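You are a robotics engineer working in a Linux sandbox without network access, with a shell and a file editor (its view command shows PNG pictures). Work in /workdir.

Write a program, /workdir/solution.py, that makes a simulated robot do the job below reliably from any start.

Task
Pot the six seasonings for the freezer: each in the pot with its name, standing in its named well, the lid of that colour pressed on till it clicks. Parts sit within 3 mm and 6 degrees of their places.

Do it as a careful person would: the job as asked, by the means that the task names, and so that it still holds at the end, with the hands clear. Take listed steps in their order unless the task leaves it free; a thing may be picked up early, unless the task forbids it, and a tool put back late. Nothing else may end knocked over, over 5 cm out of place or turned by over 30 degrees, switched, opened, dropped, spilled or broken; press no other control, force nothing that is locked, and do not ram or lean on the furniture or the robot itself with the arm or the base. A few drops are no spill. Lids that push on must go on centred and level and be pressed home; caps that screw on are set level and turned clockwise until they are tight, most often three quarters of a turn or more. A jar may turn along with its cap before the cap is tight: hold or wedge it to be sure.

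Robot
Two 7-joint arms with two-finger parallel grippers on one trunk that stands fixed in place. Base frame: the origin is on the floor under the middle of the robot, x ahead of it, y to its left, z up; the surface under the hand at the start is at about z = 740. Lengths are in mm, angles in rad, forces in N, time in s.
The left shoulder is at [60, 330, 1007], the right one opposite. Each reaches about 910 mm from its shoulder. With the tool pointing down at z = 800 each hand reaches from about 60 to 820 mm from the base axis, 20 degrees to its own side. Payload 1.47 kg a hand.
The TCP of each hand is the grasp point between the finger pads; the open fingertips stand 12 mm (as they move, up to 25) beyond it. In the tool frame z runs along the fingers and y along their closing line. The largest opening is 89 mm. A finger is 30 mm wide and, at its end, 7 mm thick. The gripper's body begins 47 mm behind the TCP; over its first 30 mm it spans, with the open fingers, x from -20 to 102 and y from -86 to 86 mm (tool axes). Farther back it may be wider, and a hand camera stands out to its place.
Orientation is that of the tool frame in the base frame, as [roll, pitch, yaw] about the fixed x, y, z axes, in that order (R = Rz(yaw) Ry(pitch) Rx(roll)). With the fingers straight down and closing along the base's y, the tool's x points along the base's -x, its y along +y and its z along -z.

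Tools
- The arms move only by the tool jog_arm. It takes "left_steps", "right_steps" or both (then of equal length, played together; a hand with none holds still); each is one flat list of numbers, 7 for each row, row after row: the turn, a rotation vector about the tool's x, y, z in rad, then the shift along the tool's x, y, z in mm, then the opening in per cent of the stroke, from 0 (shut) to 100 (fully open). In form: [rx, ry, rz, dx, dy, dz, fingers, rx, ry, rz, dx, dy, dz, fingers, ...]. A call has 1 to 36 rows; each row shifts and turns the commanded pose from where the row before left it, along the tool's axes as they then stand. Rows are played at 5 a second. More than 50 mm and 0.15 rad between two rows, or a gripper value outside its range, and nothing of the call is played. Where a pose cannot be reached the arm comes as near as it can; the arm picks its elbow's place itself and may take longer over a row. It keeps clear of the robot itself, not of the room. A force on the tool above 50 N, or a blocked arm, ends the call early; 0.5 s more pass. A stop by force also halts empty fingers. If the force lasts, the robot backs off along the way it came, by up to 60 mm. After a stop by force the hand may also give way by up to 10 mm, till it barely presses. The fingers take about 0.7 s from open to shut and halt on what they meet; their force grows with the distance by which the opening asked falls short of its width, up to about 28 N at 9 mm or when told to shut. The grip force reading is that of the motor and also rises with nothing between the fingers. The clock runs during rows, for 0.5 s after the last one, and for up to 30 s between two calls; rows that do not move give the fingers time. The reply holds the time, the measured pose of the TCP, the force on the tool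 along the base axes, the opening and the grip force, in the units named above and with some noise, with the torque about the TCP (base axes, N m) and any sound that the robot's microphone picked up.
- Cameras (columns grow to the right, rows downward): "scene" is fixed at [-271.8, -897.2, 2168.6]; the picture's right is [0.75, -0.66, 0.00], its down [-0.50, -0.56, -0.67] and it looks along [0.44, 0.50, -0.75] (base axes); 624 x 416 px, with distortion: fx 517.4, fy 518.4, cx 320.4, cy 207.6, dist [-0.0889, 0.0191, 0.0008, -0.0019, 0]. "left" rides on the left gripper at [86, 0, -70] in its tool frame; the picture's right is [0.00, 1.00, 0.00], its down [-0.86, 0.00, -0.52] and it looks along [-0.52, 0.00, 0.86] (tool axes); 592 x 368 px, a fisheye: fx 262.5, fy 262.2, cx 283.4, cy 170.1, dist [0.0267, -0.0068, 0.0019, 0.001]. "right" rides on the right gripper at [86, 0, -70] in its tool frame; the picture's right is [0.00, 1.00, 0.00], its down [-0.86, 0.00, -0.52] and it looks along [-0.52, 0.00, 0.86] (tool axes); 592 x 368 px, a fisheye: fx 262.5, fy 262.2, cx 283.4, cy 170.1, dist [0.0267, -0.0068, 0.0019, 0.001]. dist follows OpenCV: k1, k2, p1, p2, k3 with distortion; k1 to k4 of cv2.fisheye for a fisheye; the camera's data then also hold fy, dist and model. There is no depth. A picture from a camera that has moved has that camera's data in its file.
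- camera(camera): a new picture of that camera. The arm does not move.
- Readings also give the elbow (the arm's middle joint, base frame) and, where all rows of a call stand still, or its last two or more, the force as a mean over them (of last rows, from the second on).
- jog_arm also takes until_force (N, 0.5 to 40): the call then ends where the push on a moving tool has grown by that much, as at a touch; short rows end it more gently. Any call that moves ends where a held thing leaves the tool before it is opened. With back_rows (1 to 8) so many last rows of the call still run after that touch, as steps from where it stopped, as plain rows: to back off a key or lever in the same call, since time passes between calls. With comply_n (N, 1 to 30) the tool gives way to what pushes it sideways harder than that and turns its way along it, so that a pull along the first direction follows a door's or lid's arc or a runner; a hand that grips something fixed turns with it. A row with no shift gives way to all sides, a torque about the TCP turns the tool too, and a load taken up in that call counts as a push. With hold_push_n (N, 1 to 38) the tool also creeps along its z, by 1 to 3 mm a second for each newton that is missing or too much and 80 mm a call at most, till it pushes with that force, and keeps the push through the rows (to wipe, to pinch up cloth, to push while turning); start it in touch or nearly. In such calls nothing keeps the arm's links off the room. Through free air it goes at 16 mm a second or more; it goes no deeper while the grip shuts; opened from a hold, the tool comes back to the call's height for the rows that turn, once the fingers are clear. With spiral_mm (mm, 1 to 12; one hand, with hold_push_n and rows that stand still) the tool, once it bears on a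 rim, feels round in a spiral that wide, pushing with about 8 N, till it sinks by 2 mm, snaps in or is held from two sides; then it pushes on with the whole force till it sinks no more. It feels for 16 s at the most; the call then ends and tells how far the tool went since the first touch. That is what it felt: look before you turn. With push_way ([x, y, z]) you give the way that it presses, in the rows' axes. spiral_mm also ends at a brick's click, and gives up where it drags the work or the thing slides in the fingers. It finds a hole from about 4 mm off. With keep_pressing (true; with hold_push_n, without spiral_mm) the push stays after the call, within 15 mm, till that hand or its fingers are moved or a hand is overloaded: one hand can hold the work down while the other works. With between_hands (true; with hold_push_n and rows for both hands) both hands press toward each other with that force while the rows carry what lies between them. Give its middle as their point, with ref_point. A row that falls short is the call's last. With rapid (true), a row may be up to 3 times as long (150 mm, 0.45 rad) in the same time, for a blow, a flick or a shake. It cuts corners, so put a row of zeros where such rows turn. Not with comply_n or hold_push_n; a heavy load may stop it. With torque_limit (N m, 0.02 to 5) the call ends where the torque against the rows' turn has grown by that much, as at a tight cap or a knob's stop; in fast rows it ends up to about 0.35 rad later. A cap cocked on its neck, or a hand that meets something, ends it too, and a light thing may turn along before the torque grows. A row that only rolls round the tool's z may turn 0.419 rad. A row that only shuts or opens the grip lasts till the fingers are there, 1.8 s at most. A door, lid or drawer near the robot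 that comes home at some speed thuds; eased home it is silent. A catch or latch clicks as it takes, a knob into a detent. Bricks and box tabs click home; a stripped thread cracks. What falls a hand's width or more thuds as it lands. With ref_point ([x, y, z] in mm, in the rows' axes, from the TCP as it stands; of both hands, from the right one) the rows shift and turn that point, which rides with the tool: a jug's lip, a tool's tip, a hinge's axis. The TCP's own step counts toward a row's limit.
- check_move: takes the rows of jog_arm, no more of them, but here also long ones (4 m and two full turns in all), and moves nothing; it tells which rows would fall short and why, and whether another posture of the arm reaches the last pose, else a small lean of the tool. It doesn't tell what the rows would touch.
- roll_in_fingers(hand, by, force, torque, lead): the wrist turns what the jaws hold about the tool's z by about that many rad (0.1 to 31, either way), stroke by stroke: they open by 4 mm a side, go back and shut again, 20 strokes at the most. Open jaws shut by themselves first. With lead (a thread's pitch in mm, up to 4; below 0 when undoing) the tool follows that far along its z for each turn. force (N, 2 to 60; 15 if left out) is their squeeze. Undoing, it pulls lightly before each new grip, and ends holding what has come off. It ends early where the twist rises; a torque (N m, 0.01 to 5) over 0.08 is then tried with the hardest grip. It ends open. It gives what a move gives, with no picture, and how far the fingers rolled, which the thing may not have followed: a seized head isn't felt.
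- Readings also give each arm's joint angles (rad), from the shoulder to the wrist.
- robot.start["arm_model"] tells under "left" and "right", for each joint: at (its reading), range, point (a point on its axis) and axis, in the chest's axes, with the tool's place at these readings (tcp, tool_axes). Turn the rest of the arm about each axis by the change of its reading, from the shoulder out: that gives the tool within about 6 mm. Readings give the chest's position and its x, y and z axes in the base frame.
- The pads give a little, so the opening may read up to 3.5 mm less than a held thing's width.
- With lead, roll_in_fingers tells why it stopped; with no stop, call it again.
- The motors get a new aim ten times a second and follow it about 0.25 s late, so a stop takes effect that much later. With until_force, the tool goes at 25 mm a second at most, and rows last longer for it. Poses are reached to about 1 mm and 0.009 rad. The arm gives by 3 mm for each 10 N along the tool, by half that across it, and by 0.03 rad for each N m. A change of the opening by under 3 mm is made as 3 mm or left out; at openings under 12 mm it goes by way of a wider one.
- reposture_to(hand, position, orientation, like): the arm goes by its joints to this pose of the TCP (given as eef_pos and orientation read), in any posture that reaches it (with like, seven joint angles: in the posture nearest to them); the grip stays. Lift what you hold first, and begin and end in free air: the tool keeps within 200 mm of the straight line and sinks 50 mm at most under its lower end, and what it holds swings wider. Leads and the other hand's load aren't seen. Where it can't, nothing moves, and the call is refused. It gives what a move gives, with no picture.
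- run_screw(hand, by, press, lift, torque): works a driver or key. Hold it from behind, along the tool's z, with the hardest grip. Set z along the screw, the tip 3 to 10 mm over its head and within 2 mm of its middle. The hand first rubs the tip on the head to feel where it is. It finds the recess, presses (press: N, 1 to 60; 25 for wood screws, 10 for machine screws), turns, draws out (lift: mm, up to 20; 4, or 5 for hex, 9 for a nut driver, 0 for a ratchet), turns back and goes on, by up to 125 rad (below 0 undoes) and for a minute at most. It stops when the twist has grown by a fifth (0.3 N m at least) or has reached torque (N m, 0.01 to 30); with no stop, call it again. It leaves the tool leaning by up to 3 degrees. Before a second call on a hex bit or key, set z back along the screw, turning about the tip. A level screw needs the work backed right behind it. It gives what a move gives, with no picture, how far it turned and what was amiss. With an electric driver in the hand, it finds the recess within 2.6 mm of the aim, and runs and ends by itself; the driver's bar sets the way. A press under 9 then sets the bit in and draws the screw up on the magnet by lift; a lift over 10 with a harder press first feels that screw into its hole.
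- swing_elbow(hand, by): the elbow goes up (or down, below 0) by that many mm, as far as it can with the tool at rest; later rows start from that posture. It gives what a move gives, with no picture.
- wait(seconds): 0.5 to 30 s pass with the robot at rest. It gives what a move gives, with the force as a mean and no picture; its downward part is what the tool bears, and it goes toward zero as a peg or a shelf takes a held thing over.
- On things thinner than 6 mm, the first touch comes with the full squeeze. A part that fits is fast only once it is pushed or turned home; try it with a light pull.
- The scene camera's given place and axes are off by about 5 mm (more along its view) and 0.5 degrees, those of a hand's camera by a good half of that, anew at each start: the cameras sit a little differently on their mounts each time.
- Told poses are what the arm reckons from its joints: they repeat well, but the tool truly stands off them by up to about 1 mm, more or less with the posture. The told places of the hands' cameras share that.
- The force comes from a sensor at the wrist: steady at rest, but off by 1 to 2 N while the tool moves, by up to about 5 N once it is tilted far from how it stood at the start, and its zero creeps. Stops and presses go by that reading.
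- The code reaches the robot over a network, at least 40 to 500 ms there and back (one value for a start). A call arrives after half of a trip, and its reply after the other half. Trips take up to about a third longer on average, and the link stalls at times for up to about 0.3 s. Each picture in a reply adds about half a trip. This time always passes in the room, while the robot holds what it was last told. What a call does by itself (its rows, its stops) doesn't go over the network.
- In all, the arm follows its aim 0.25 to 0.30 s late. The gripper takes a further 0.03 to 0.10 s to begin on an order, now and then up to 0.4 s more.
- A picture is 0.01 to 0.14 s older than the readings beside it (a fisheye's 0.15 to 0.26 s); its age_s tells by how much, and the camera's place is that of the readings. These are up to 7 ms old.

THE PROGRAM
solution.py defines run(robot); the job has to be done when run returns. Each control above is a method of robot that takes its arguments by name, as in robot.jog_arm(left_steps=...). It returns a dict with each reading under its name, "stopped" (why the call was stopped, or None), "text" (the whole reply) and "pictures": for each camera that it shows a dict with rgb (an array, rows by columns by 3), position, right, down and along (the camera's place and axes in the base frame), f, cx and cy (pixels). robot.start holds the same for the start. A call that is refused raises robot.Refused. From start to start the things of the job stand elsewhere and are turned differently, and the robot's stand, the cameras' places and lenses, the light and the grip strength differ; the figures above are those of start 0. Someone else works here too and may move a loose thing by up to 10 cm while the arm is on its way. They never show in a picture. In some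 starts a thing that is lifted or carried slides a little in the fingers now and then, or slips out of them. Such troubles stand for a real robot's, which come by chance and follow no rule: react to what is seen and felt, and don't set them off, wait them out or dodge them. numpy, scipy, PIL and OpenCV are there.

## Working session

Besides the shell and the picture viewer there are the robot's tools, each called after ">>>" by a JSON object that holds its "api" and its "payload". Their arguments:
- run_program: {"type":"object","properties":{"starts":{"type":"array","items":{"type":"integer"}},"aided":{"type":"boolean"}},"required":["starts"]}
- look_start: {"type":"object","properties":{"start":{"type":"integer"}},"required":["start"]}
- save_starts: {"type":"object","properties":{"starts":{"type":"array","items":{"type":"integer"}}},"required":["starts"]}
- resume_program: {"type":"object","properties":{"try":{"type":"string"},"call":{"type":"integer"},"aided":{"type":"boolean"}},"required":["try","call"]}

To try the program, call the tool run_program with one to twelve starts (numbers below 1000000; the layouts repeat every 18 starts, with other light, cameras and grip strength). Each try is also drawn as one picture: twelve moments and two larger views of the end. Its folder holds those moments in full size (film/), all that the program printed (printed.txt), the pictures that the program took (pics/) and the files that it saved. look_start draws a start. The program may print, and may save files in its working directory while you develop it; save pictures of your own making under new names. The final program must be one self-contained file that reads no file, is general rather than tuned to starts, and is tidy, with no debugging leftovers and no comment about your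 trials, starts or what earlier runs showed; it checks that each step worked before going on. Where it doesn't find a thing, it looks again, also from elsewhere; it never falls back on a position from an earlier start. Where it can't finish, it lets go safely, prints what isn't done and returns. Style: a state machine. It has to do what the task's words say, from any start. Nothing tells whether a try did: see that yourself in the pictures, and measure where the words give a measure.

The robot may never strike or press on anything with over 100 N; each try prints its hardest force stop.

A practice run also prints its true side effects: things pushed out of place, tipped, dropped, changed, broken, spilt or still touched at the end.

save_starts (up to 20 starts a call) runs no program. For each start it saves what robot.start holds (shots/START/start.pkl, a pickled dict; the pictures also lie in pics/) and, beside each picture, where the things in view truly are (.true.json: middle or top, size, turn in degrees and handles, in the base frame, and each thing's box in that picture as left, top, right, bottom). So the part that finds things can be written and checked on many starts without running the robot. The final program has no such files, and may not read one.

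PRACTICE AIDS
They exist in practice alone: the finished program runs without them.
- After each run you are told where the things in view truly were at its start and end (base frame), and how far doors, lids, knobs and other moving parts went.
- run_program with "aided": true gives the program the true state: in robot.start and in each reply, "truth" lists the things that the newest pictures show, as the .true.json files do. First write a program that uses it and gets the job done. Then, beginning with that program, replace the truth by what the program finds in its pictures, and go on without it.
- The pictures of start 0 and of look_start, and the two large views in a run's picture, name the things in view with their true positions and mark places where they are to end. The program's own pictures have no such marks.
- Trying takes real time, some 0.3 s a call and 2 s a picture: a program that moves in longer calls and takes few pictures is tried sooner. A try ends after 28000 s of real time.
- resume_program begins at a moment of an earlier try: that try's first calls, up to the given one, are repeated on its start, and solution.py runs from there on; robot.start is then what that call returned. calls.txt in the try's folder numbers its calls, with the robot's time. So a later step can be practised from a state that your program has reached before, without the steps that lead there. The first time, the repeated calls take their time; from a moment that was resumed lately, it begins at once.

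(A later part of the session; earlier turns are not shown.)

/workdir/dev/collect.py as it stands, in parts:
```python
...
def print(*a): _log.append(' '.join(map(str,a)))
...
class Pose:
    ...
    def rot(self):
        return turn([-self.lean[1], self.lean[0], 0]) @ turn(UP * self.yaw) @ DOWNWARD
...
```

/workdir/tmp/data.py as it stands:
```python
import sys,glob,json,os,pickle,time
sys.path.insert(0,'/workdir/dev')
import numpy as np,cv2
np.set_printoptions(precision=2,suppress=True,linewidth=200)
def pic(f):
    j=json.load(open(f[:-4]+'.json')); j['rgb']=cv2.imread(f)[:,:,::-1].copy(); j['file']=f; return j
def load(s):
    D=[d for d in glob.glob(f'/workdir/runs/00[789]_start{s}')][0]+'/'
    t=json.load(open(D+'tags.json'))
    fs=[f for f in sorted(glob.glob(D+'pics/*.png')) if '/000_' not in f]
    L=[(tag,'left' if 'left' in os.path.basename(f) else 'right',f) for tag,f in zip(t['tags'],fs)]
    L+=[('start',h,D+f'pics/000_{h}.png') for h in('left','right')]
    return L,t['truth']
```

View /workdir/tmp/a.png

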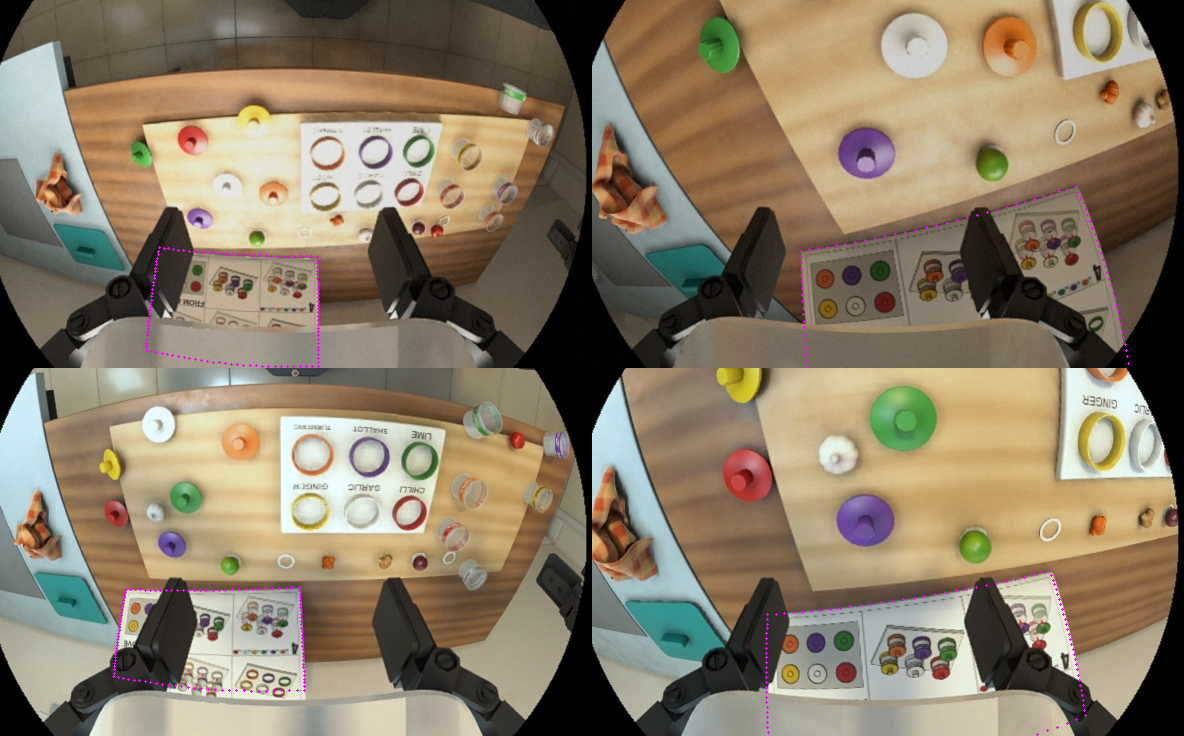

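```bash
cd /workdir; cat > dev/v1.py <<'E'
"""Pot six seasonings: pots into their wells, seasonings into the pots, lids pressed on.

Everything is found in the hand cameras' pictures, by fitting the parts' round outlines to
edges and naming them by colour. Lengths are in mm, angles in rad, in the base frame.
"""
import itertools
from dataclasses import dataclass

import cv2
import numpy as np
from scipy.spatial.transform import Rotation

UP = np.array([0.0, 0.0, 1.0])
NAMES = ('chilli', 'garlic', 'ginger', 'lime', 'shallot', 'turmeric')

# The work place. Wells are listed in the order of NAMES, in the rack's own axes.
TABLE, BOARD, PLATE, WELL_TOP = 740.0, 752.0, 768.0, 784.0
BOARD_HALF = np.array([165.0, 430.0])
RACK_MIDDLE, RACK_HALF = np.array([-4.6, 0.0]), np.array([98.0, 135.0])
WELL_GRID = np.array([(x, y, 0.0) for x in (47, -47) for y in (88, 0, -88)])
WELL_RINGS = [(30.0, 16.0), (30.0, 0.0), (27.0, 0.0)]
CARD_HALF, CARD_LEAN = 212.0, 0.49

# Colours in the order of NAMES, as CIE lightness, chroma and hue in degrees.
WELL_COLOURS = [(30, 39, 34), (58, 7, 90), (50, 44, 83), (34, 30, 133), (29, 23, -42), (41, 43, 51)]
LABEL_COLOURS = [(46, 44, 38), (60, 11, 80), (49, 48, 82), (52, 34, 125), (39, 23, -22), (55, 49, 58)]
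LID_COLOURS = [(50, 62, 32), (91, 5, 90), (83, 61, 95), (58, 50, 138), (44, 49, -47), (68, 56, 62)]
FOOD_COLOURS = [(43, 65, 36), (79, 11, 82), (49, 37, 66), (52, 54, 123), (29, 25, 23), (51, 63, 54)]
FOOD_RADII = [(17, 14), (17, 15), (15, 11), (17.5, 17), (16.5, 16.5), (14, 9.5)]

# A hand camera's place and axes in the tool frame, and how far it may sit off them.
CAMERA_PLACE = np.array([86.0, 0.0, -70.0])
CAMERA_AXES = np.array([[0, -0.8559, -0.5171], [1, 0, 0], [0, -0.5171, 0.8559]])
MOUNT_SPREAD = np.array([2.5, 2.5, 5.0, 0.004, 0.004, 0.004])
CONTRASTS = np.array([[0.35, 0.35, 0.35], [1.4, 0, -1.4], [0.8, -1.6, 0.8]], np.float32)


# ---------------------------------------------------------------- geometry

def turn(vector):
    return Rotation.from_rotvec(vector).as_matrix()


def unit(vector):
    return vector / np.linalg.norm(vector, axis=-1, keepdims=True)


def length(vector):
    return np.linalg.norm(vector, axis=-1)


def angle_between(first, second):
    return float(np.arccos(np.clip(first @ second, -1, 1)))


def circle(count):
    angles = np.arange(count) * 2 * np.pi / count
    return np.stack([np.cos(angles), np.sin(angles), 0 * angles], axis=1)


def tilted(degrees, count):
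    """Axes that lean from upright by an angle, all round."""
    return circle(count) * np.sin(np.radians(degrees)) + UP * np.cos(np.radians(degrees))


def across(axes):
    """Two unit vectors square to each axis."""
    first = unit(np.cross(axes, [0.6, 0.48, 0.64]) + 1e-9)
    return first, np.cross(axes, first)


def grid(centre, half_x, half_y, step):
    xs, ys = np.arange(-half_x, half_x + 1, step), np.arange(-half_y, half_y + 1, step)
    return centre + np.stack([*np.meshgrid(xs, ys, indexing='ij'), np.zeros((len(xs), len(ys)))], axis=-1)


def ring_points(rings, centres, axes, count):
    """Points of rings (radius, height) round poses: poses x rings x count x 3."""
    frames = np.stack([*across(axes), axes], axis=1).astype(np.float32)
    local = np.concatenate([circle(count) * radius + UP * height for radius, height in rings]).astype(np.float32)
    return (local @ frames + centres[:, None].astype(np.float32)).reshape(len(centres), len(rings), count, 3)


@dataclass
class Flat:
    """The place and turn of something that stands level."""
    x: float
    y: float
    yaw: float

    def to_base(self, points):
        return points @ turn(UP * self.yaw).T + [self.x, self.y, 0]

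    def to_own(self, points):
        return (points - [self.x, self.y, 0]) @ turn(UP * self.yaw)


def finger_reach(width):
    """How far the fingertips stand beyond the TCP at an opening."""
    return float(np.interp(width, [18, 35, 56, 72, 89], [25, 24.3, 21.6, 17.8, 12]))


def finger_boxes(width):
    """The fingers and their links as boxes (low corner, high corner) in the tool frame."""
    tip, half = finger_reach(width), width / 2
    boxes = []
    for thick, back, front in ((7, 18, 0), (15, 50, 18), (42, 80, 46)):
        boxes.append(((-15, half, tip - back), (15, half + thick, tip - front)))
        boxes.append(((-15, -half - thick, tip - back), (15, -half, tip - front)))
    return np.array(boxes, float)


def climb(score, start, spread, blurs, crowd=64):
    """Maximise score(trials, blur) by an evolution strategy, from blurred to sharp pictures."""
    random = np.random.default_rng(0)
    mean, shape = np.array(start, float), np.diag(np.square(spread))
    weights = np.log(crowd // 5 + 0.5) - np.log(np.arange(1, crowd // 5 + 1))
    weights /= weights.sum()
    for blur in blurs:
        steps = random.standard_normal((crowd // 2, len(mean))) @ np.linalg.cholesky(shape).T
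        steps = np.concatenate([steps, -steps])
        best = steps[np.argsort(-score(mean + steps, blur))[:len(weights)]]
        mean = mean + weights @ best
        shape = 0.5 * shape + 0.5 * (best.T * weights) @ best
    return mean, float(score(mean[None], blurs[-1])[0])


# ---------------------------------------------------------------- pictures

def sample(image, spots):
    """The image's values at pixels given as column + 1j * row."""
    flat = np.zeros(-(-(spots.size + 1) // 512) * 512, np.complex64)
    flat[:spots.size] = spots.ravel()
    values = cv2.remap(image, flat.view(np.float32).reshape(-1, 512, 2), None, cv2.INTER_LINEAR)
    return values.reshape(-1, *image.shape[2:])[:spots.size].reshape(spots.shape + image.shape[2:])


class View:
    """A hand camera's picture with its pose, its lens, its colours and its oriented edges."""

    def __init__(self, picture, mount, width):
        self.lens = picture
        told = Rotation.from_matrix(np.array([picture[key] for key in ('right', 'down', 'along')]).T).as_matrix()
        self.tool_rot = told @ CAMERA_AXES.T
        self.tool_pos = picture['position'] - self.tool_rot @ CAMERA_PLACE
        self.pos, self.rot = picture['position'] + told @ mount[:3], told @ turn(mount[3:])
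        rgb = picture['rgb'].astype(np.float32)
        self.lab = cv2.cvtColor(rgb / 255, cv2.COLOR_RGB2Lab)
        self.free = self.unhidden(width)
        smooth = cv2.GaussianBlur(rgb @ CONTRASTS.T, (0, 0), 0.6)
        slope = (cv2.Scharr(smooth, cv2.CV_32F, 1, 0) + 1j * cv2.Scharr(smooth, cv2.CV_32F, 0, 1)) / 32
        doubled = (slope ** 2).sum(axis=2)
        power = np.abs(doubled) + 1e-6
        strength = power ** 1.5 / (power + 25)
        doubled *= self.free * strength / power / (cv2.GaussianBlur(strength, (0, 0), 2.0) + 5)
        self.edge_maps = {0: np.dstack([doubled.real, doubled.imag, self.free]).astype(np.float32)}
        self.busy = cv2.GaussianBlur(np.dstack([np.abs(doubled), self.free]).astype(np.float32), (0, 0), 14)

    def unhidden(self, width):
        """1 where the picture shows the room, 0 on the gripper and outside the lens."""
        rows, cols = np.indices(self.lab.shape[:2])
        down, right = (rows - self.lens['cy']) / self.lens['fy'], (cols - self.lens['cx']) / self.lens['f']
        free = ((down < 0.56) & (np.hypot(down, right) < 1.08)).astype(np.uint8)
        for low, high in finger_boxes(width):
            corners = np.array(list(itertools.product(*zip(low - 1, high + 1))))
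            self.blank(free, self.tool_pos + corners @ self.tool_rot.T)
        return cv2.erode(free, np.ones((3, 3), np.uint8), borderValue=0).astype(np.float32)

    def blank(self, image, points):
        spots = self.project(points.reshape(-1, 3))
        cv2.fillConvexPoly(image, cv2.convexHull(np.stack([spots.real, spots.imag], 1).round().astype(np.int32)), (0, 0, 0))

    def project(self, points):
        """Pixels, as column + 1j * row, of points in the base frame."""
        x, y, z = self.rot.T.astype(np.float32) @ (points.reshape(-1, 3) - self.pos.astype(np.float32)).astype(np.float32).T
        radius = np.sqrt(x * x + y * y) + 1e-6
        angle = np.arctan2(radius, z)
        square = angle * angle
        k1, k2, k3, k4 = (float(k) for k in self.lens['dist'][:4])
        scale = angle * (1 + square * (k1 + square * (k2 + square * (k3 + square * k4)))) / radius
        spots = np.empty(len(x), np.complex64)
        spots.real = self.lens['f'] * scale * x + (self.lens['cx'] - 0.5)
        spots.imag = self.lens['fy'] * scale * y + (self.lens['cy'] - 0.5)
        return spots.reshape(points.shape[:-1])

    def shows(self, points, within=430):
        """Which points are in the picture, near enough and not behind the gripper."""
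        return (sample(self.free, self.project(points)) > 0.5) & (length(points - self.pos) < within)

    def colours(self, points):
        return sample(self.lab, self.project(points))[self.shows(points)]

    def support(self, curves, blur):
        """Mean edge strength along closed curves, and the share of them that is in sight."""
        if blur not in self.edge_maps:
            self.edge_maps[blur] = cv2.GaussianBlur(self.edge_maps[0], (0, 0), blur)
        spots = self.project(curves)
        way = np.square(np.roll(spots, 1, axis=-1) - np.roll(spots, -1, axis=-1))
        found = sample(self.edge_maps[blur], spots)
        along = -(found[..., 0] * way.real + found[..., 1] * way.imag) / (np.abs(way) + 1e-9)
        return along.mean(axis=(-1, -2)), found[..., 2].mean(axis=(-1, -2))


def colour_misfit(pixels, palette):
    """Squared distance, in usual deviations, of the pixels' middle colour from each of a palette."""
    if len(pixels) < 6:
        return np.full(len(palette), 99.0)
    light, a, b = np.median(pixels, axis=0)
    lights, chromas, hues = np.array(palette, float).T
    turned = (a + 1j * b) * np.exp(-1j * np.radians(hues))
    return (((light - lights) / 14) ** 2 + ((turned.real - chromas) / (5 + 0.08 * chromas)) ** 2
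            + (turned.imag / (3.5 + 0.03 * chromas)) ** 2)


def top_view(views, spots):
    """The mean colour that the pictures show at level spots, and where any of them does."""
    total = seen = 0
    for view in views:
        weight = view.shows(spots, 480)[..., None]
        total, seen = total + sample(view.lab, view.project(spots)) * weight, seen + weight
    return (total / np.maximum(seen, 1)).astype(np.float32), seen[..., 0] > 0


def turned_image(image, yaw):
    middle = (np.array(image.shape[1::-1]) - 1) / 2
    return cv2.warpAffine(image, cv2.getRotationMatrix2D(tuple(middle), -np.degrees(yaw), 1), image.shape[1::-1])


# ---------------------------------------------------------------- rack, board and card

def well_places(rack):
    return rack.to_base(WELL_GRID + UP * PLATE)


def search_rack(views, centre, half_x, half_y):
    """The rack's pose that shows six rings of the right colours best, or None."""
    step = 3
    spots = grid(np.array([*centre, PLATE]), half_x, half_y, step)
    rings = WELL.score(spots.reshape(-1, 3), UP, views, 1.5, 16, 600).reshape(spots.shape[:2])
    rings = np.sqrt(np.maximum(rings, 0)).astype(np.float32)
    best, rack = 0.5, None
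    for yaw in np.radians(np.arange(-90, 90, 1.5)):
        total = sum(cv2.warpAffine(rings, np.array([[1, 0, -y / step], [0, 1, -x / step]]), rings.shape[::-1])
                    for x, y, _ in WELL_GRID @ turn(UP * yaw).T) / len(WELL_GRID)
        peak = np.unravel_index(total.argmax(), total.shape)
        if total[peak] > best:
            best, rack = total[peak], Flat(*spots[peak][:2], yaw)
    return rack


def right_way_round(rack, views):
    """The rack as found or turned by half a turn, whichever has each well's colour in its place."""
    misfits = np.array([WELL.misfit(views, place, UP) for place in well_places(rack)]).clip(max=25)
    if np.trace(misfits) <= np.trace(misfits[::-1]):
        return rack
    return Flat(rack.x, rack.y, rack.yaw + np.pi)


def fit_rack(rack, views, mount_spread):
    """Fit the rack's pose, and the camera's error of place and turn, to the wells' rings."""
    rings = ring_points(WELL_RINGS, WELL_GRID + UP * PLATE, np.tile(UP, (len(WELL_GRID), 1)), 20).reshape(-1, 3)

    def score(trials, blur):
        points = rings @ turn(trials[:, 2:3] * UP).transpose(0, 2, 1) + np.insert(trials[:, :2], 2, 0, axis=1)[:, None]
        total = seen = 0
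        for view in views:
            local = ((points - view.pos) @ view.rot - trials[:, None, 3:6]) @ turn(trials[:, 6:])
            strength, sight = view.support((local @ view.rot.T + view.pos).reshape(len(trials), -1, 20, 3), blur)
            total, seen = total + strength, seen + sight
        return total / (seen + 0.1) - 0.001 * np.square(trials[:, 3:] / mount_spread).sum(axis=1)

    start = [rack.x, rack.y, rack.yaw, *np.zeros(6)]
    best, fit = climb(score, start, [5, 5, 0.02, *mount_spread], [3] * 8 + [1.5] * 8 + [0] * 24, 100)
    return Flat(*best[:3]), best[3:], fit


def find_board(views, rack):
    """The board's pose, from the steps in lightness at its four edges."""
    centre, step = np.array([rack.x + 30, rack.y, BOARD]), 2
    colours, seen = top_view(views, grid(centre, 320, 600, step))
    sure = cv2.erode(seen.astype(np.uint8), np.ones((5, 5), np.uint8))
    slopes = [np.tanh(slope / 2) * sure for slope in np.gradient(colours[..., 0])]
    best = (-np.inf, None)
    for yaw in np.radians(np.arange(-15, 15.1, 0.25)):
        profiles = turned_image(slopes[0], yaw)[:, 110:-110].mean(axis=1), turned_image(slopes[1], yaw)[95:-95].mean(axis=0)
        pairs = [profile[:-int(half)] - profile[int(half):] for profile, half in zip(profiles, 2 * BOARD_HALF / step)]
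        offset = [(pair.argmax() - (len(pair) - 1) / 2) * step for pair in pairs]
        if sum(pair.max() for pair in pairs) > best[0]:
            best = sum(pair.max() for pair in pairs), Flat(*Flat(*centre[:2], yaw).to_base(np.array([*offset, 0]))[:2], yaw)
    return best[1]


def find_card(views, board):
    """The middle and turn of the lower edge of the pale card behind the board, or None."""
    step, best = 3, (0.12, None)
    for yaw in board.yaw + np.radians(np.arange(-14, 14.1, 2)):
        frame = Flat(*board.to_base(np.array([BOARD_HALF[0] + 90, 0, 0]))[:2], yaw)
        spots = frame.to_base(grid(UP * TABLE, 150, 720, step))
        colours, seen = top_view(views, spots)
        paleness = np.tanh((1.5 + 0.27 * colours[..., 0] - np.hypot(colours[..., 1], colours[..., 2])) / 3) * seen
        strips = cv2.blur(paleness.astype(np.float32), (int(2 * CARD_HALF / step), 5))
        edge = (strips[6:] - np.maximum(strips[:-6], -0.5) - 0.5) * (board.to_own(spots[3:-3])[..., 0] > BOARD_HALF[0])
        peak = np.unravel_index(edge.argmax(), edge.shape)
        if edge[peak] > best[0]:
            best = edge[peak], Flat(*spots[3:-3][peak][:2], yaw)
    return best[1]
E
cat > dev/v2.py <<'E'


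# ---------------------------------------------------------------- pots, lids and seasonings

class Shape:
    """Something round about an axis: the rings that show as edges, and the ways it may rest."""

    def __init__(self, rings, paint, palette, outline, stances):
        self.rings, self.paint, self.palette, self.outline = rings, paint, palette, np.array(outline, float)
        self.stances = [(axis, ground + self.depth(axis)) for ground, axes in stances for axis in axes]

    def depth(self, axes):
        """How far the lowest point lies under the middle."""
        cos = np.asarray(axes)[..., 2, None]
        return (self.outline[:, 0] * np.sqrt(np.maximum(1 - cos ** 2, 0)) - self.outline[:, 1] * cos).max(axis=-1)

    def curves(self, centres, axes, view, count):
        return ring_points(self.rings, centres, axes, count)

    def painted(self, centre, axis, view):
        """Points of the coloured part that face the camera."""
        rings, outward, upward = self.paint
        points = ring_points(rings, centre[None], axis[None], 30).reshape(-1, 3)
        normals = outward * unit(points - centre - np.outer((points - centre) @ axis, axis)) + upward * axis
        return points[(normals * unit(view.pos - points)).sum(axis=1) > 0.35]

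    def misfit(self, views, centre, axis):
        pixels = [view.colours(self.painted(centre, axis, view)) for view in views]
        return colour_misfit(np.concatenate(pixels + [np.zeros((0, 3))]), self.palette)

    def score(self, centres, axes, views, blur, count, within=None):
        """How well the pictures show the shape's outlines, for each of many poses."""
        axes = np.broadcast_to(axes, centres.shape)
        total, seen = np.zeros(len(centres)), np.zeros(len(centres))
        for view in views:
            shown = np.flatnonzero(view.shows(centres, within)) if within else np.arange(len(centres))
            for part in (shown[start:start + 1000] for start in range(0, len(shown), 1000)):
                strength, sight = view.support(self.curves(centres[part], axes[part], view, count), blur)
                total[part] += strength
                seen[part] += sight
        return total / (seen + 0.3)

    def fit(self, views, centre, axis, spread=2.5, blurs=(1.5,) * 6 + (0,) * 14, count=24):
        """The pose near a guess that the pictures show best: middle, axis and score."""
        sideways = np.array(across(axis))
        views = [view for view in views if view.shows(centre + 15 * circle(4)).any()]

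        def score(trials, blur):
            axes = unit(axis + trials[:, 3:] @ sideways)
            sunk = np.maximum(TABLE - 1.5 - trials[:, 2] + self.depth(axes), 0)
            return self.score(trials[:, :3], axes, views, blur, count) - 0.02 * sunk

        best, fit = climb(score, [*centre, 0, 0], np.array([1, 1, 0.8, 0.035, 0.035]) * spread, blurs)
        return best[:3], unit(axis + best[3:] @ sideways), fit

    def guesses(self, views, spots, step):
        """Poses of the shape resting at the spots, with their scores, the likeliest first."""
        centres = np.concatenate([spots * [1, 1, 0] + UP * height for _, height in self.stances])
        axes = np.repeat([axis for axis, _ in self.stances], len(spots), axis=0)
        best = np.argsort(-self.score(centres, axes, views, 2.5, 12, 430))[:max(400, len(spots) // 2)]
        centres = (centres[best, None] + grid(np.zeros(3), step / 3, step / 3, step / 3).reshape(-1, 3)).reshape(-1, 3)
        axes = np.repeat(axes[best], len(centres) // max(len(best), 1), axis=0)
        scores = self.score(centres, axes, views, 1.0, 20, 430)
        order = np.argsort(-scores)
        return centres[order], axes[order], scores[order]


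class Lump(Shape):
    """A seasoning, taken as a flattened ball; its outline depends on where it is seen from."""

    def __init__(self, radii, colour):
        self.radii = np.array([radii[0], radii[0], radii[1]], float)
        angles = np.radians(np.arange(-90, 91, 30))
        outline = np.stack([radii[0] * np.cos(angles), radii[1] * np.sin(angles)], axis=1)
        super().__init__([(1, 0)], None, [colour], outline, [(TABLE + 2, [UP]), (BOARD, [UP])])

    def curves(self, centres, axes, view, count):
        ball = ring_points(self.rings, 0 * centres, unit((view.pos - centres) / self.radii), count)
        return ball * self.radii.astype(np.float32) + centres[:, None, None].astype(np.float32)

    def painted(self, centre, axis, view):
        rim = self.curves(centre[None], None, view, 12)[0, 0] - centre
        return centre + np.concatenate([0.25 * rim, 0.55 * rim])

    def fit(self, views, centre, axis, spread=2.5, blurs=(2.5,) * 5 + (1.5,) * 8, count=24):
        views = [view for view in views if view.shows(centre + 8 * circle(4)).any()]

        def score(trials, blur):
            return self.score(trials, UP, views, blur, count) - 0.0005 * (trials[:, 2] - centre[2]) ** 2

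        best, fit = climb(score, centre, np.full(3, spread), blurs, 40)
        return best, UP, fit * 1.3


WELL = Shape(WELL_RINGS, ([(27.3, 8)], -1, 0), WELL_COLOURS, [(30, 0), (30, 16)], [])
POT = Shape([(28.2, 25), (27.7, 21), (27, 7.5), (25.3, -22)], ([(27.3, 11), (27.5, 14), (27.6, 17.5)], 1, 0), LABEL_COLOURS,
            [(25, -25), (28, 25)], [(BOARD, [UP]), (TABLE, [UP, *tilted(15, 6), *tilted(29, 12), *tilted(93, 12)])])
LID = Shape([(29, 0), (10, 21)], ([(17, 1), (24, 1)], 0, 1), LID_COLOURS,
            [(25, -7), (29, -1), (10, 21)], [(BOARD, [UP]), (TABLE, [UP, *tilted(17, 6), *tilted(33, 12)])])
FOODS = [Lump(radii, colour) for radii, colour in zip(FOOD_RADII, FOOD_COLOURS)]


@dataclass
class Thing:
    kind: str
    index: int
    centre: np.ndarray
    axis: np.ndarray
    quality: float

    @property
    def shape(self):
        return shape_of(self.kind, self.index)

    @property
    def name(self):
        return NAMES[self.index] + ('' if self.kind == 'food' else ' ' + self.kind)


def shape_of(kind, index):
    return {'pot': POT, 'lid': LID, 'food': FOODS[index]}[kind]


def recognise(kind, index, views, centre, axis, **how):
    """The thing of a kind that fits near a pose; pots and lids take the name of their colour."""
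    shape = shape_of(kind, index)
    centre, axis, fit = shape.fit(views, centre, axis, **how)
    misfits = shape.misfit(views, centre, axis)
    return Thing(kind, index if kind == 'food' else int(misfits.argmin()), centre, axis, fit - 0.025 * misfits.min())


def busy_spots(views, spots):
    """The spots round which the pictures show enough edges for something to lie there."""
    total = sum(sample(view.busy, view.project(spots)) * view.shows(spots)[:, None] for view in views)
    return spots[total[:, 0] > 0.22 * (total[:, 1] + 0.2)]


def detect(kind, index, views, spots, step, tries):
    """Things of a kind that the pictures show at any of the spots."""
    shape, found = shape_of(kind, index), []
    centres, axes, scores = shape.guesses(views, spots, step)
    for _ in range(4 * tries):
        if len(found) == tries or not len(scores) or scores[0] < 0.2:
            break
        done = length(centres - centres[0]) < 9
        if shape.misfit(views, centres[0], axes[0]).min() < 25:
            found.append(recognise(kind, index, views, centres[0], axes[0]))
            done |= length(centres - found[-1].centre) < (30 if found[-1].quality > 0.5 else 9)
        centres, axes, scores = centres[~done], axes[~done], scores[~done]
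    return found
E
cat > tmp/lib.py <<'E'
from data import *
import warnings
exec(''.join(open(f).read() for f in sorted(glob.glob('/workdir/dev/v[0-9].py'))))
cal=pickle.load(open('/workdir/tmp/cal.pkl','rb'))
def views(s,tags,hand=None):
    L,T=load(s); return [View(pic(f),cal[s,h][1],88.7) for t,h,f in L if t in tags and hand in(None,h)],T
TN={'food':['bonnet chilli','garlic head','ginger piece','lime','shallot','turmeric piece'],'pot':[n+' pot' for n in NAMES],'lid':[n+' lid' for n in 'red white yellow green purple orange'.split()]}
def err(t,T):
    n=TN[t.kind][t.index]
    if n not in T: return None
    return t.centre+(t.axis*7 if t.kind=='lid' else 0)-T[n]['centre'], np.degrees(angle_between(t.axis,UP))-T[n]['tilt']
E
cat > tmp/t_all.py <<'E'
from lib import *
res={}
for s in range(int(sys.argv[1]),18,2):
    vs,T=views(s,('rack','survey')); t0=time.time(); rack=right_way_round(Flat(*cal[s,'left'][0]),vs)
    board=find_board(vs,rack); t1=time.time(); card=find_card(vs,board); t2=time.time()
    G=board.to_base(grid(UP*772,235,510,6).reshape(-1,3))
    G=G[(np.abs(rack.to_own(G)[:,:2]-RACK_MIDDLE)>RACK_HALF).any(1)]
    if card: o=card.to_own(G); G=G[(o[:,0]<-8)|(np.abs(o[:,1])>CARD_HALF+30)]
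    G=busy_spots(vs,G); F=[]; tt=[]
    for kind,i,n in [('lid',0,14),('pot',0,16)]+[('food',i,3) for i in range(6)]:
        t3=time.time(); F+=detect(kind,i,vs,G,6,n); tt.append(time.time()-t3)
    F.sort(key=lambda t:-t.quality); got={}; rest=[]
    for t in F:
        if any(length(t.centre-o.centre)<(26 if 'food' in(t.kind,o.kind) else 40) for o in got.values()): continue
        if (t.kind,t.index) in got: rest.append(t); continue
        got[t.kind,t.index]=t
    line=f'{s} rack {np.degrees(rack.yaw):.0f} board {board.x-rack.x:.0f} {board.y-rack.y:.0f} {np.degrees(board.yaw):.1f} card {board.to_own(np.array([card.x,card.y,0]))[:2].round() if card else None} n={len(G)} t {t1-t0:.1f} {t2-t1:.1f} {tt[0]:.1f} {tt[1]:.1f} {sum(tt[2:]):.1f}\n   '
    for k in('pot','lid','food'):
        for i in range(6):
            t=got.get((k,i)); e=err(t,T) if t else None
            line+=' MISS' if not t else f' {t.quality:.2f}'+(f'(!{length(e[0]):.0f})' if e and length(e[0])>4.5 else '')
        line+=' |'
    print(line,[(t.name,round(float(t.quality),2)) for t in rest[:2]],flush=True); res[s]=dict(rack=vars(rack),board=vars(board),card=card and vars(card),got={k:vars(t) for k,t in got.items()})
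pickle.dump(res,open(f'found{sys.argv[1]}.pkl','wb'))
E
cd tmp; cat > both.sh <<'E'
export OMP_NUM_THREADS=1 OPENBLAS_NUM_THREADS=1; python $1 0 > o0.txt 2>&1 & python $1 1 > o1.txt 2>&1; wait; cat o0.txt o1.txt
E
bash both.sh t_all.py
```

```text
0 rack 2 board 49 1 1.8 card [ 254. -332.] n=4939 t 1.0 2.0 3.8 6.5 3.9
    0.65 0.50 0.67 0.72 0.72 0.68 | 0.81 0.80 0.70 0.76(!6) 0.65 0.75 | 0.86 0.57 0.82(!160) 0.97 0.90(!5) 0.46(!200) | [('ginger', 0.77), ('garlic pot', 0.29)]
2 rack 187 board 85 11 -1.0 card [ 258. -341.] n=4914 t 0.9 1.7 3.3 6.6 3.6
    0.63 0.55 0.71 0.74 0.75 0.72 | 0.79 0.91 0.67 0.89 0.73 0.80 | 0.97 0.72 0.88(!162) 1.01 0.91(!5) 0.46 | [('ginger', 0.59), ('garlic pot', 0.47)]
4 rack 1 board 49 0 0.8 card [ 214. -365.] n=5076 t 0.9 1.8 3.3 6.9 4.2
    0.70 0.60 0.61 0.76 0.68 0.71 | 0.78 0.82 0.89 0.78 0.74 0.80 | 0.97 0.77 0.85(!161) 0.95 0.89 0.73 | [('ginger', 0.82), ('turmeric', 0.46)]
6 rack 0 board 51 -2 0.0 card [ 276. -173.] n=5044 t 0.9 1.8 3.7 6.9 4.0
    0.67 0.52 0.68 0.61 0.67 0.65 | 0.67 0.89 0.82 0.75(!5) 0.83 0.77 | 0.77 0.71 0.90(!160) 0.99 0.93(!5) 0.43(!91) | [('ginger', 0.75), ('garlic pot', 0.38)]
8 rack 1 board 51 0 0.8 card [ 283. -241.] n=5806 t 0.9 1.9 4.2 7.2 4.5
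    0.69 0.55 0.60 0.70 0.65 0.66 | 0.78 0.73 0.78 0.80 0.65 0.71 | 0.97 0.67 0.85(!161) 0.94 0.93 0.55 | [('garlic pot', 0.35), ('turmeric pot', 0.3)]
10 rack -1 board 49 -2 -0.8 card [ 267. -324.] n=5899 t 0.9 1.9 3.6 7.0 4.6
    0.68 0.52 0.63 0.68 0.72 0.67 | 0.56 0.71 0.66 0.73 0.63 0.70 | 0.81 0.68 0.73(!162) 1.01 0.84(!5) 0.73 | [('ginger', 0.49), ('turmeric pot', 0.27)]
12 rack -3 board 49 -3 -2.8 card [ 246. -315.] n=4617 t 1.0 2.0 3.9 6.9 3.8
    0.77 0.70 0.72 0.69 0.73 0.80 | 0.78 0.76 0.77 0.76 0.75 0.77 | 0.92 0.67 0.86(!161) 0.95 0.89 0.81 | [('garlic pot', 0.4), ('garlic pot', 0.37)]
14 rack 1 board 51 0 1.0 card [ 262. -311.] n=5531 t 0.9 1.8 3.7 7.1 4.0
    0.68 0.60 0.71 0.72 0.80 0.73 | 0.88 0.80 0.78 0.79 0.76 0.77 | 0.96 0.57(!5) 0.85(!161) 0.99 0.95(!5) 0.75 | [('ginger', 0.8), ('turmeric', 0.49)]
16 rack 0 board 49 0 0.2 card [ 273. -195.] n=5216 t 0.9 1.8 3.5 7.1 4.0
    0.73 0.55 0.70 0.72 0.63 0.75 | 0.85 0.85 0.79 0.83 0.84 0.68 | 0.98 0.66 0.84(!162) 1.02 0.97 0.80 | [('ginger', 0.76), ('garlic', 0.45)]
1 rack 2 board 49 3 2.2 card [ 211. -329.] n=4451 t 1.0 1.9 3.6 6.3 3.8
    0.66 0.64 0.59 0.69 0.68 0.73 | 0.83 0.74 0.73 0.64 0.64 0.69 | 0.87 0.74(!6) 0.81(!196) 0.86 0.78 0.66 | [('ginger', 0.75), ('turmeric', 0.47)]
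3 rack 4 board 49 3 3.5 card [ 220. -301.] n=4669 t 0.9 1.7 3.2 6.3 3.9
    0.66 0.62 0.63 0.69 0.63 0.67 | 0.56 0.82 0.83 0.69 0.74 0.65 | 0.91 0.68 0.80(!159) 0.90 0.95 0.45(!181) | [('ginger', 0.79), ('garlic', 0.47)]
5 rack 1 board 49 0 1.0 card [ 220. -292.] n=5258 t 0.9 1.9 3.9 7.6 4.5
    0.68 0.60 0.67 0.71 0.75 0.64 | 0.88 0.97 0.79 0.87 0.83 0.81 | 0.94 0.69 0.83(!161) 1.01 0.89(!5) 0.47(!208) | [('ginger', 0.76), ('garlic pot', 0.37)]
7 rack 2 board 51 1 2.5 card [ 208. -303.] n=5141 t 0.9 2.0 3.7 7.2 4.3
    0.74 0.67 0.72 MISS 0.70 0.78 | 0.79 0.83 0.78 0.70 0.82 0.72 | 0.92 0.56 0.66(!158) 0.94 0.88 0.68 | [('ginger', 0.66), ('ginger', 0.64)]
9 rack -2 board 51 -1 -1.8 card [ 239. -245.] n=5772 t 0.9 1.9 3.9 6.9 4.6
    0.67 0.43(!770) 0.67 0.73 0.72 0.71 | 0.83 0.86 0.68 0.81 0.75 0.73 | 0.99 0.67 0.86(!160) 1.01 0.92 0.81 | [('garlic pot', 0.39), ('garlic pot', 0.39)]
11 rack 1 board 51 1 1.5 card [ 233. -281.] n=7246 t 1.0 1.9 4.7 8.8 5.7
    0.66 0.54 0.66 0.65 MISS 0.65 | 0.79 0.73 0.55 0.73 0.84 0.47 | 0.97 0.56 0.68(!162) 0.98 0.92(!5) 0.73 | [('chilli pot', 0.53), ('ginger', 0.51)]
13 rack 1 board 49 0 0.5 card [ 262. -321.] n=5366 t 0.9 2.0 4.0 7.6 4.3
    0.59 0.54 0.63 0.60 0.66 0.69 | 0.78 0.89 0.81 0.74 0.63 0.76 | 0.91 0.61 0.89(!197) 0.94 0.89(!5) 0.64(!273) | [('ginger', 0.88), ('turmeric', 0.58)]
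15 rack 0 board 51 -2 0.2 card [ 209. -311.] n=5167 t 0.9 2.0 3.7 6.3 3.9
    0.73 0.60 0.76 0.66 0.62 0.78 | 0.78 0.79 0.75 0.85 0.78 0.77 | 0.97 0.67 0.84(!159) 0.98 0.97 0.78 | [('ginger', 0.8), ('garlic', 0.56)]
17 rack -1 board 49 -2 -0.8 card [ 212. -331.] n=5132 t 1.2 2.0 4.0 7.1 4.4
    0.67 0.55 0.65 0.66 0.67 0.59 | 0.87 0.80 0.75 0.77 0.77 0.80 | 0.89 0.76 0.90(!159) 0.96 0.90(!5) 0.60 | [('ginger', 0.76), ('garlic', 0.53)]
```

```bash
cd /workdir/tmp; cat > t_band.py <<'E'
from lib import *
poses={**pickle.load(open('poses0.pkl','rb')),**pickle.load(open('poses1.pkl','rb'))}
rows=[]; D={}
for s in range(18):
    vs,T=views(s,('rack','survey')); row=[]
    L,_=load(s)
    for i,n in enumerate(TN['pot']):
        p,a,f=poses[s][n]
        close=[View(pic(f),cal[s,h][1],88.7) for t,h,f in L if t==n]
        for tag,V_ in(('survey',vs),('close',close)):
            px=[]
            for v in V_:
                P=ring_points(POT.paint[0],p[None],a[None],60).reshape(-1,3); N=unit(P-p-np.outer((P-p)@a,a)); c=(N*unit(v.pos-P)).sum(1)
                ok=v.shows(P)&(c>0.15); px.append(np.c_[sample(v.lab,v.project(P)),c,length(P-v.pos)][ok])
            D[s,i,tag]=np.concatenate(px)
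pickle.dump(D,open('band.pkl','wb'))
im=np.zeros((3*300,6*300,3),np.uint8)+40
for i in range(6):
  for r,(tag,lo,hi) in enumerate((('survey',.25,.45),('survey',.45,1),('close',.35,1))):
    X=np.concatenate([D[s,i,tag] for s in range(18)]); X=X[(X[:,3]>lo)&(X[:,3]<hi)]; print(i,tag,lo,len(X),end=';'); X=X[np.random.permutation(len(X))[:2500]]
    rgb=(cv2.cvtColor(X[None,:,:3].astype(np.float32),cv2.COLOR_Lab2BGR)[0]*255).astype(int)
    for x,c in zip(X,rgb): cv2.circle(im,(int(i*300+130+x[1]*2.2),int(r*300+190-x[2]*2.2)),1,tuple(map(int,c)),-1)
    cv2.drawMarker(im,(i*300+130,r*300+190),(255,255,255),0,12)
cv2.imwrite('a.png',im)
E
python t_band.py
```

```text
0 survey 0.25 2745;0 survey 0.45 5410;0 close 0.35 199;1 survey 0.25 1267;1 survey 0.45 3113;1 close 0.35 825;2 survey 0.25 1889;2 survey 0.45 4729;2 close 0.35 224;3 survey 0.25 2367;3 survey 0.45 5091;3 close 0.35 320;4 survey 0.25 1803;4 survey 0.45 4050;4 close 0.35 495;5 survey 0.25 2014;5 survey 0.45 4473;5 close 0.35 270;
```

View /workdir/tmp/a.png

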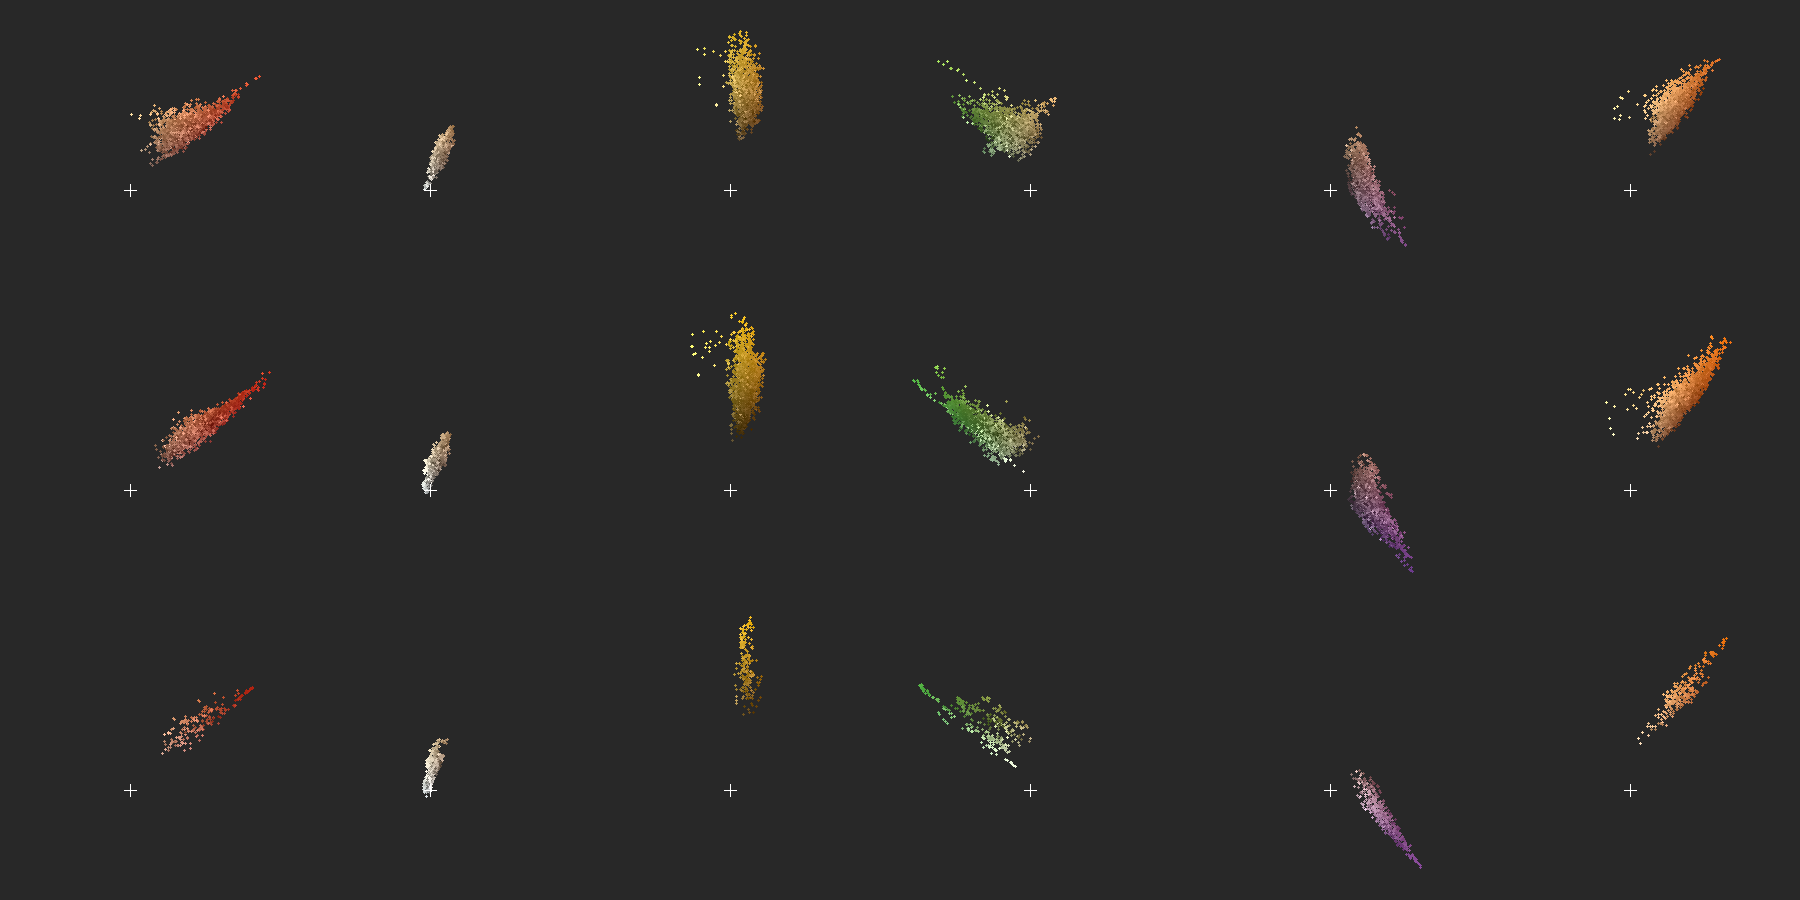

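```bash
cd /workdir; python - <<'E'
s=open('dev/v1.py').read()
a=s.index("def colour_misfit"); b=s.index("    lights, chromas, hues")
s=s[:a]+'''def purest(pixels):
    """The middle colour of the third of the pixels that haze, glare and print have paled least."""
    away = np.hypot(pixels[:, 1] - 5, pixels[:, 2] - 18)
    return np.median(pixels[away >= np.percentile(away, 65)], axis=0)


def colour_misfit(pixels, palette):
    """Squared distance, in usual deviations, of the pixels' colour from each of a palette."""
    if len(pixels) < 6:
        return np.full(len(palette), 99.0)
    light, a, b = purest(pixels)
'''+s[b:]
open('dev/v1.py','w').write(s)
E
cd tmp; cat > t_pal.py <<'E'
from lib import *
import collections
poses={**pickle.load(open('poses0.pkl','rb')),**pickle.load(open('poses1.pkl','rb'))}
F={**pickle.load(open('found0.pkl','rb')),**pickle.load(open('found1.pkl','rb'))}
S=collections.defaultdict(list)
for s in range(18):
    vs,T=views(s,('rack','survey')); L,_=load(s)
    def add(key,shape,p,a,V_):
        px=np.concatenate([v.colours(shape.painted(p,a,v)) for v in V_]+[np.zeros((0,3))])
        if len(px)>=6: S[key].append(purest(px))
    for i in range(6):
        for V_ in (vs[:9],vs[9:]): add(('well',i),WELL,well_places(Flat(**F[s]['rack']))[i],UP,V_)
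        for k,p,a in (('pot',*poses[s][TN['pot'][i]][:2]),('lid',F[s]['got']['lid',i]['centre'],F[s]['got']['lid',i]['axis']),('food',np.array(T[TN['food'][i]]['centre']),UP)):
            add((k,i),shape_of(k,i),p,a,vs)
            close=[View(pic(f),cal[s,h][1],88.7) for t,h,f in L if t==TN[k][i]]
            if close and k!='pot': add((k,i),shape_of(k,i),p,a,close)
for n in sorted(S):
    A=np.array(S[n]); ch=np.hypot(A[:,1],A[:,2]); h=np.degrees(np.arctan2(A[:,2],A[:,1]))
    print(n,len(A),'L %3.0f %3.0f %3.0f  C %3.0f %3.0f %3.0f  h %4.0f %4.0f %4.0f'%(*np.percentile(A[:,0],[0,50,100]),*np.percentile(ch,[0,50,100]),*np.percentile(h,[0,50,100])))
E
python t_pal.py
```

```text
('food', 0) 36 L  38  41  57  C  65  70  81  h   36   37   38
('food', 1) 36 L  41  87 100  C   0  10  21  h -159   90  137
('food', 2) 36 L  44  57  68  C  35  43  49  h   63   66   69
('food', 3) 36 L  44  55  75  C  48  56  73  h  119  124  127
('food', 4) 36 L  20  26  35  C  22  28  36  h   14   21   25
('food', 5) 36 L  44  57  66  C  57  71  77  h   50   54   57
('lid', 0) 36 L  36  49  59  C  51  70  79  h   32   34   36
('lid', 1) 18 L  80  95 100  C   0   3   7  h -170   76  169
('lid', 2) 36 L  70  83  97  C  65  70  76  h   88   92  104
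('lid', 3) 36 L  46  57  77  C  43  53  68  h  136  137  141
('lid', 4) 18 L  33  46  54  C  43  52  67  h  -52  -46  -43
('lid', 5) 18 L  54  66  74  C  58  65  70  h   56   59   64
('pot', 0) 18 L  32  39  56  C  46  51  64  h   38   40   43
('pot', 1) 18 L  44  60  92  C   2  10  14  h   62   82  148
('pot', 2) 18 L  48  57  74  C  44  55  65  h   79   83   90
('pot', 3) 18 L  36  45  68  C  34  41  63  h  123  128  136
('pot', 4) 18 L  21  36  46  C  19  23  36  h  -38  -27    3
('pot', 5) 18 L  43  56  69  C  47  58  66  h   57   58   61
('well', 0) 36 L  28  34  49  C  37  44  60  h   31   34   36
('well', 1) 36 L  35  55  72  C   2   6  12  h -173   90  135
('well', 2) 36 L  42  58  75  C  42  52  63  h   79   85   93
('well', 3) 36 L  29  36  50  C  28  33  42  h  131  136  141
('well', 4) 36 L  20  31  43  C  22  28  38  h  -52  -46  -38
('well', 5) 36 L  36  46  61  C  39  51  62  h   49   52   57
```

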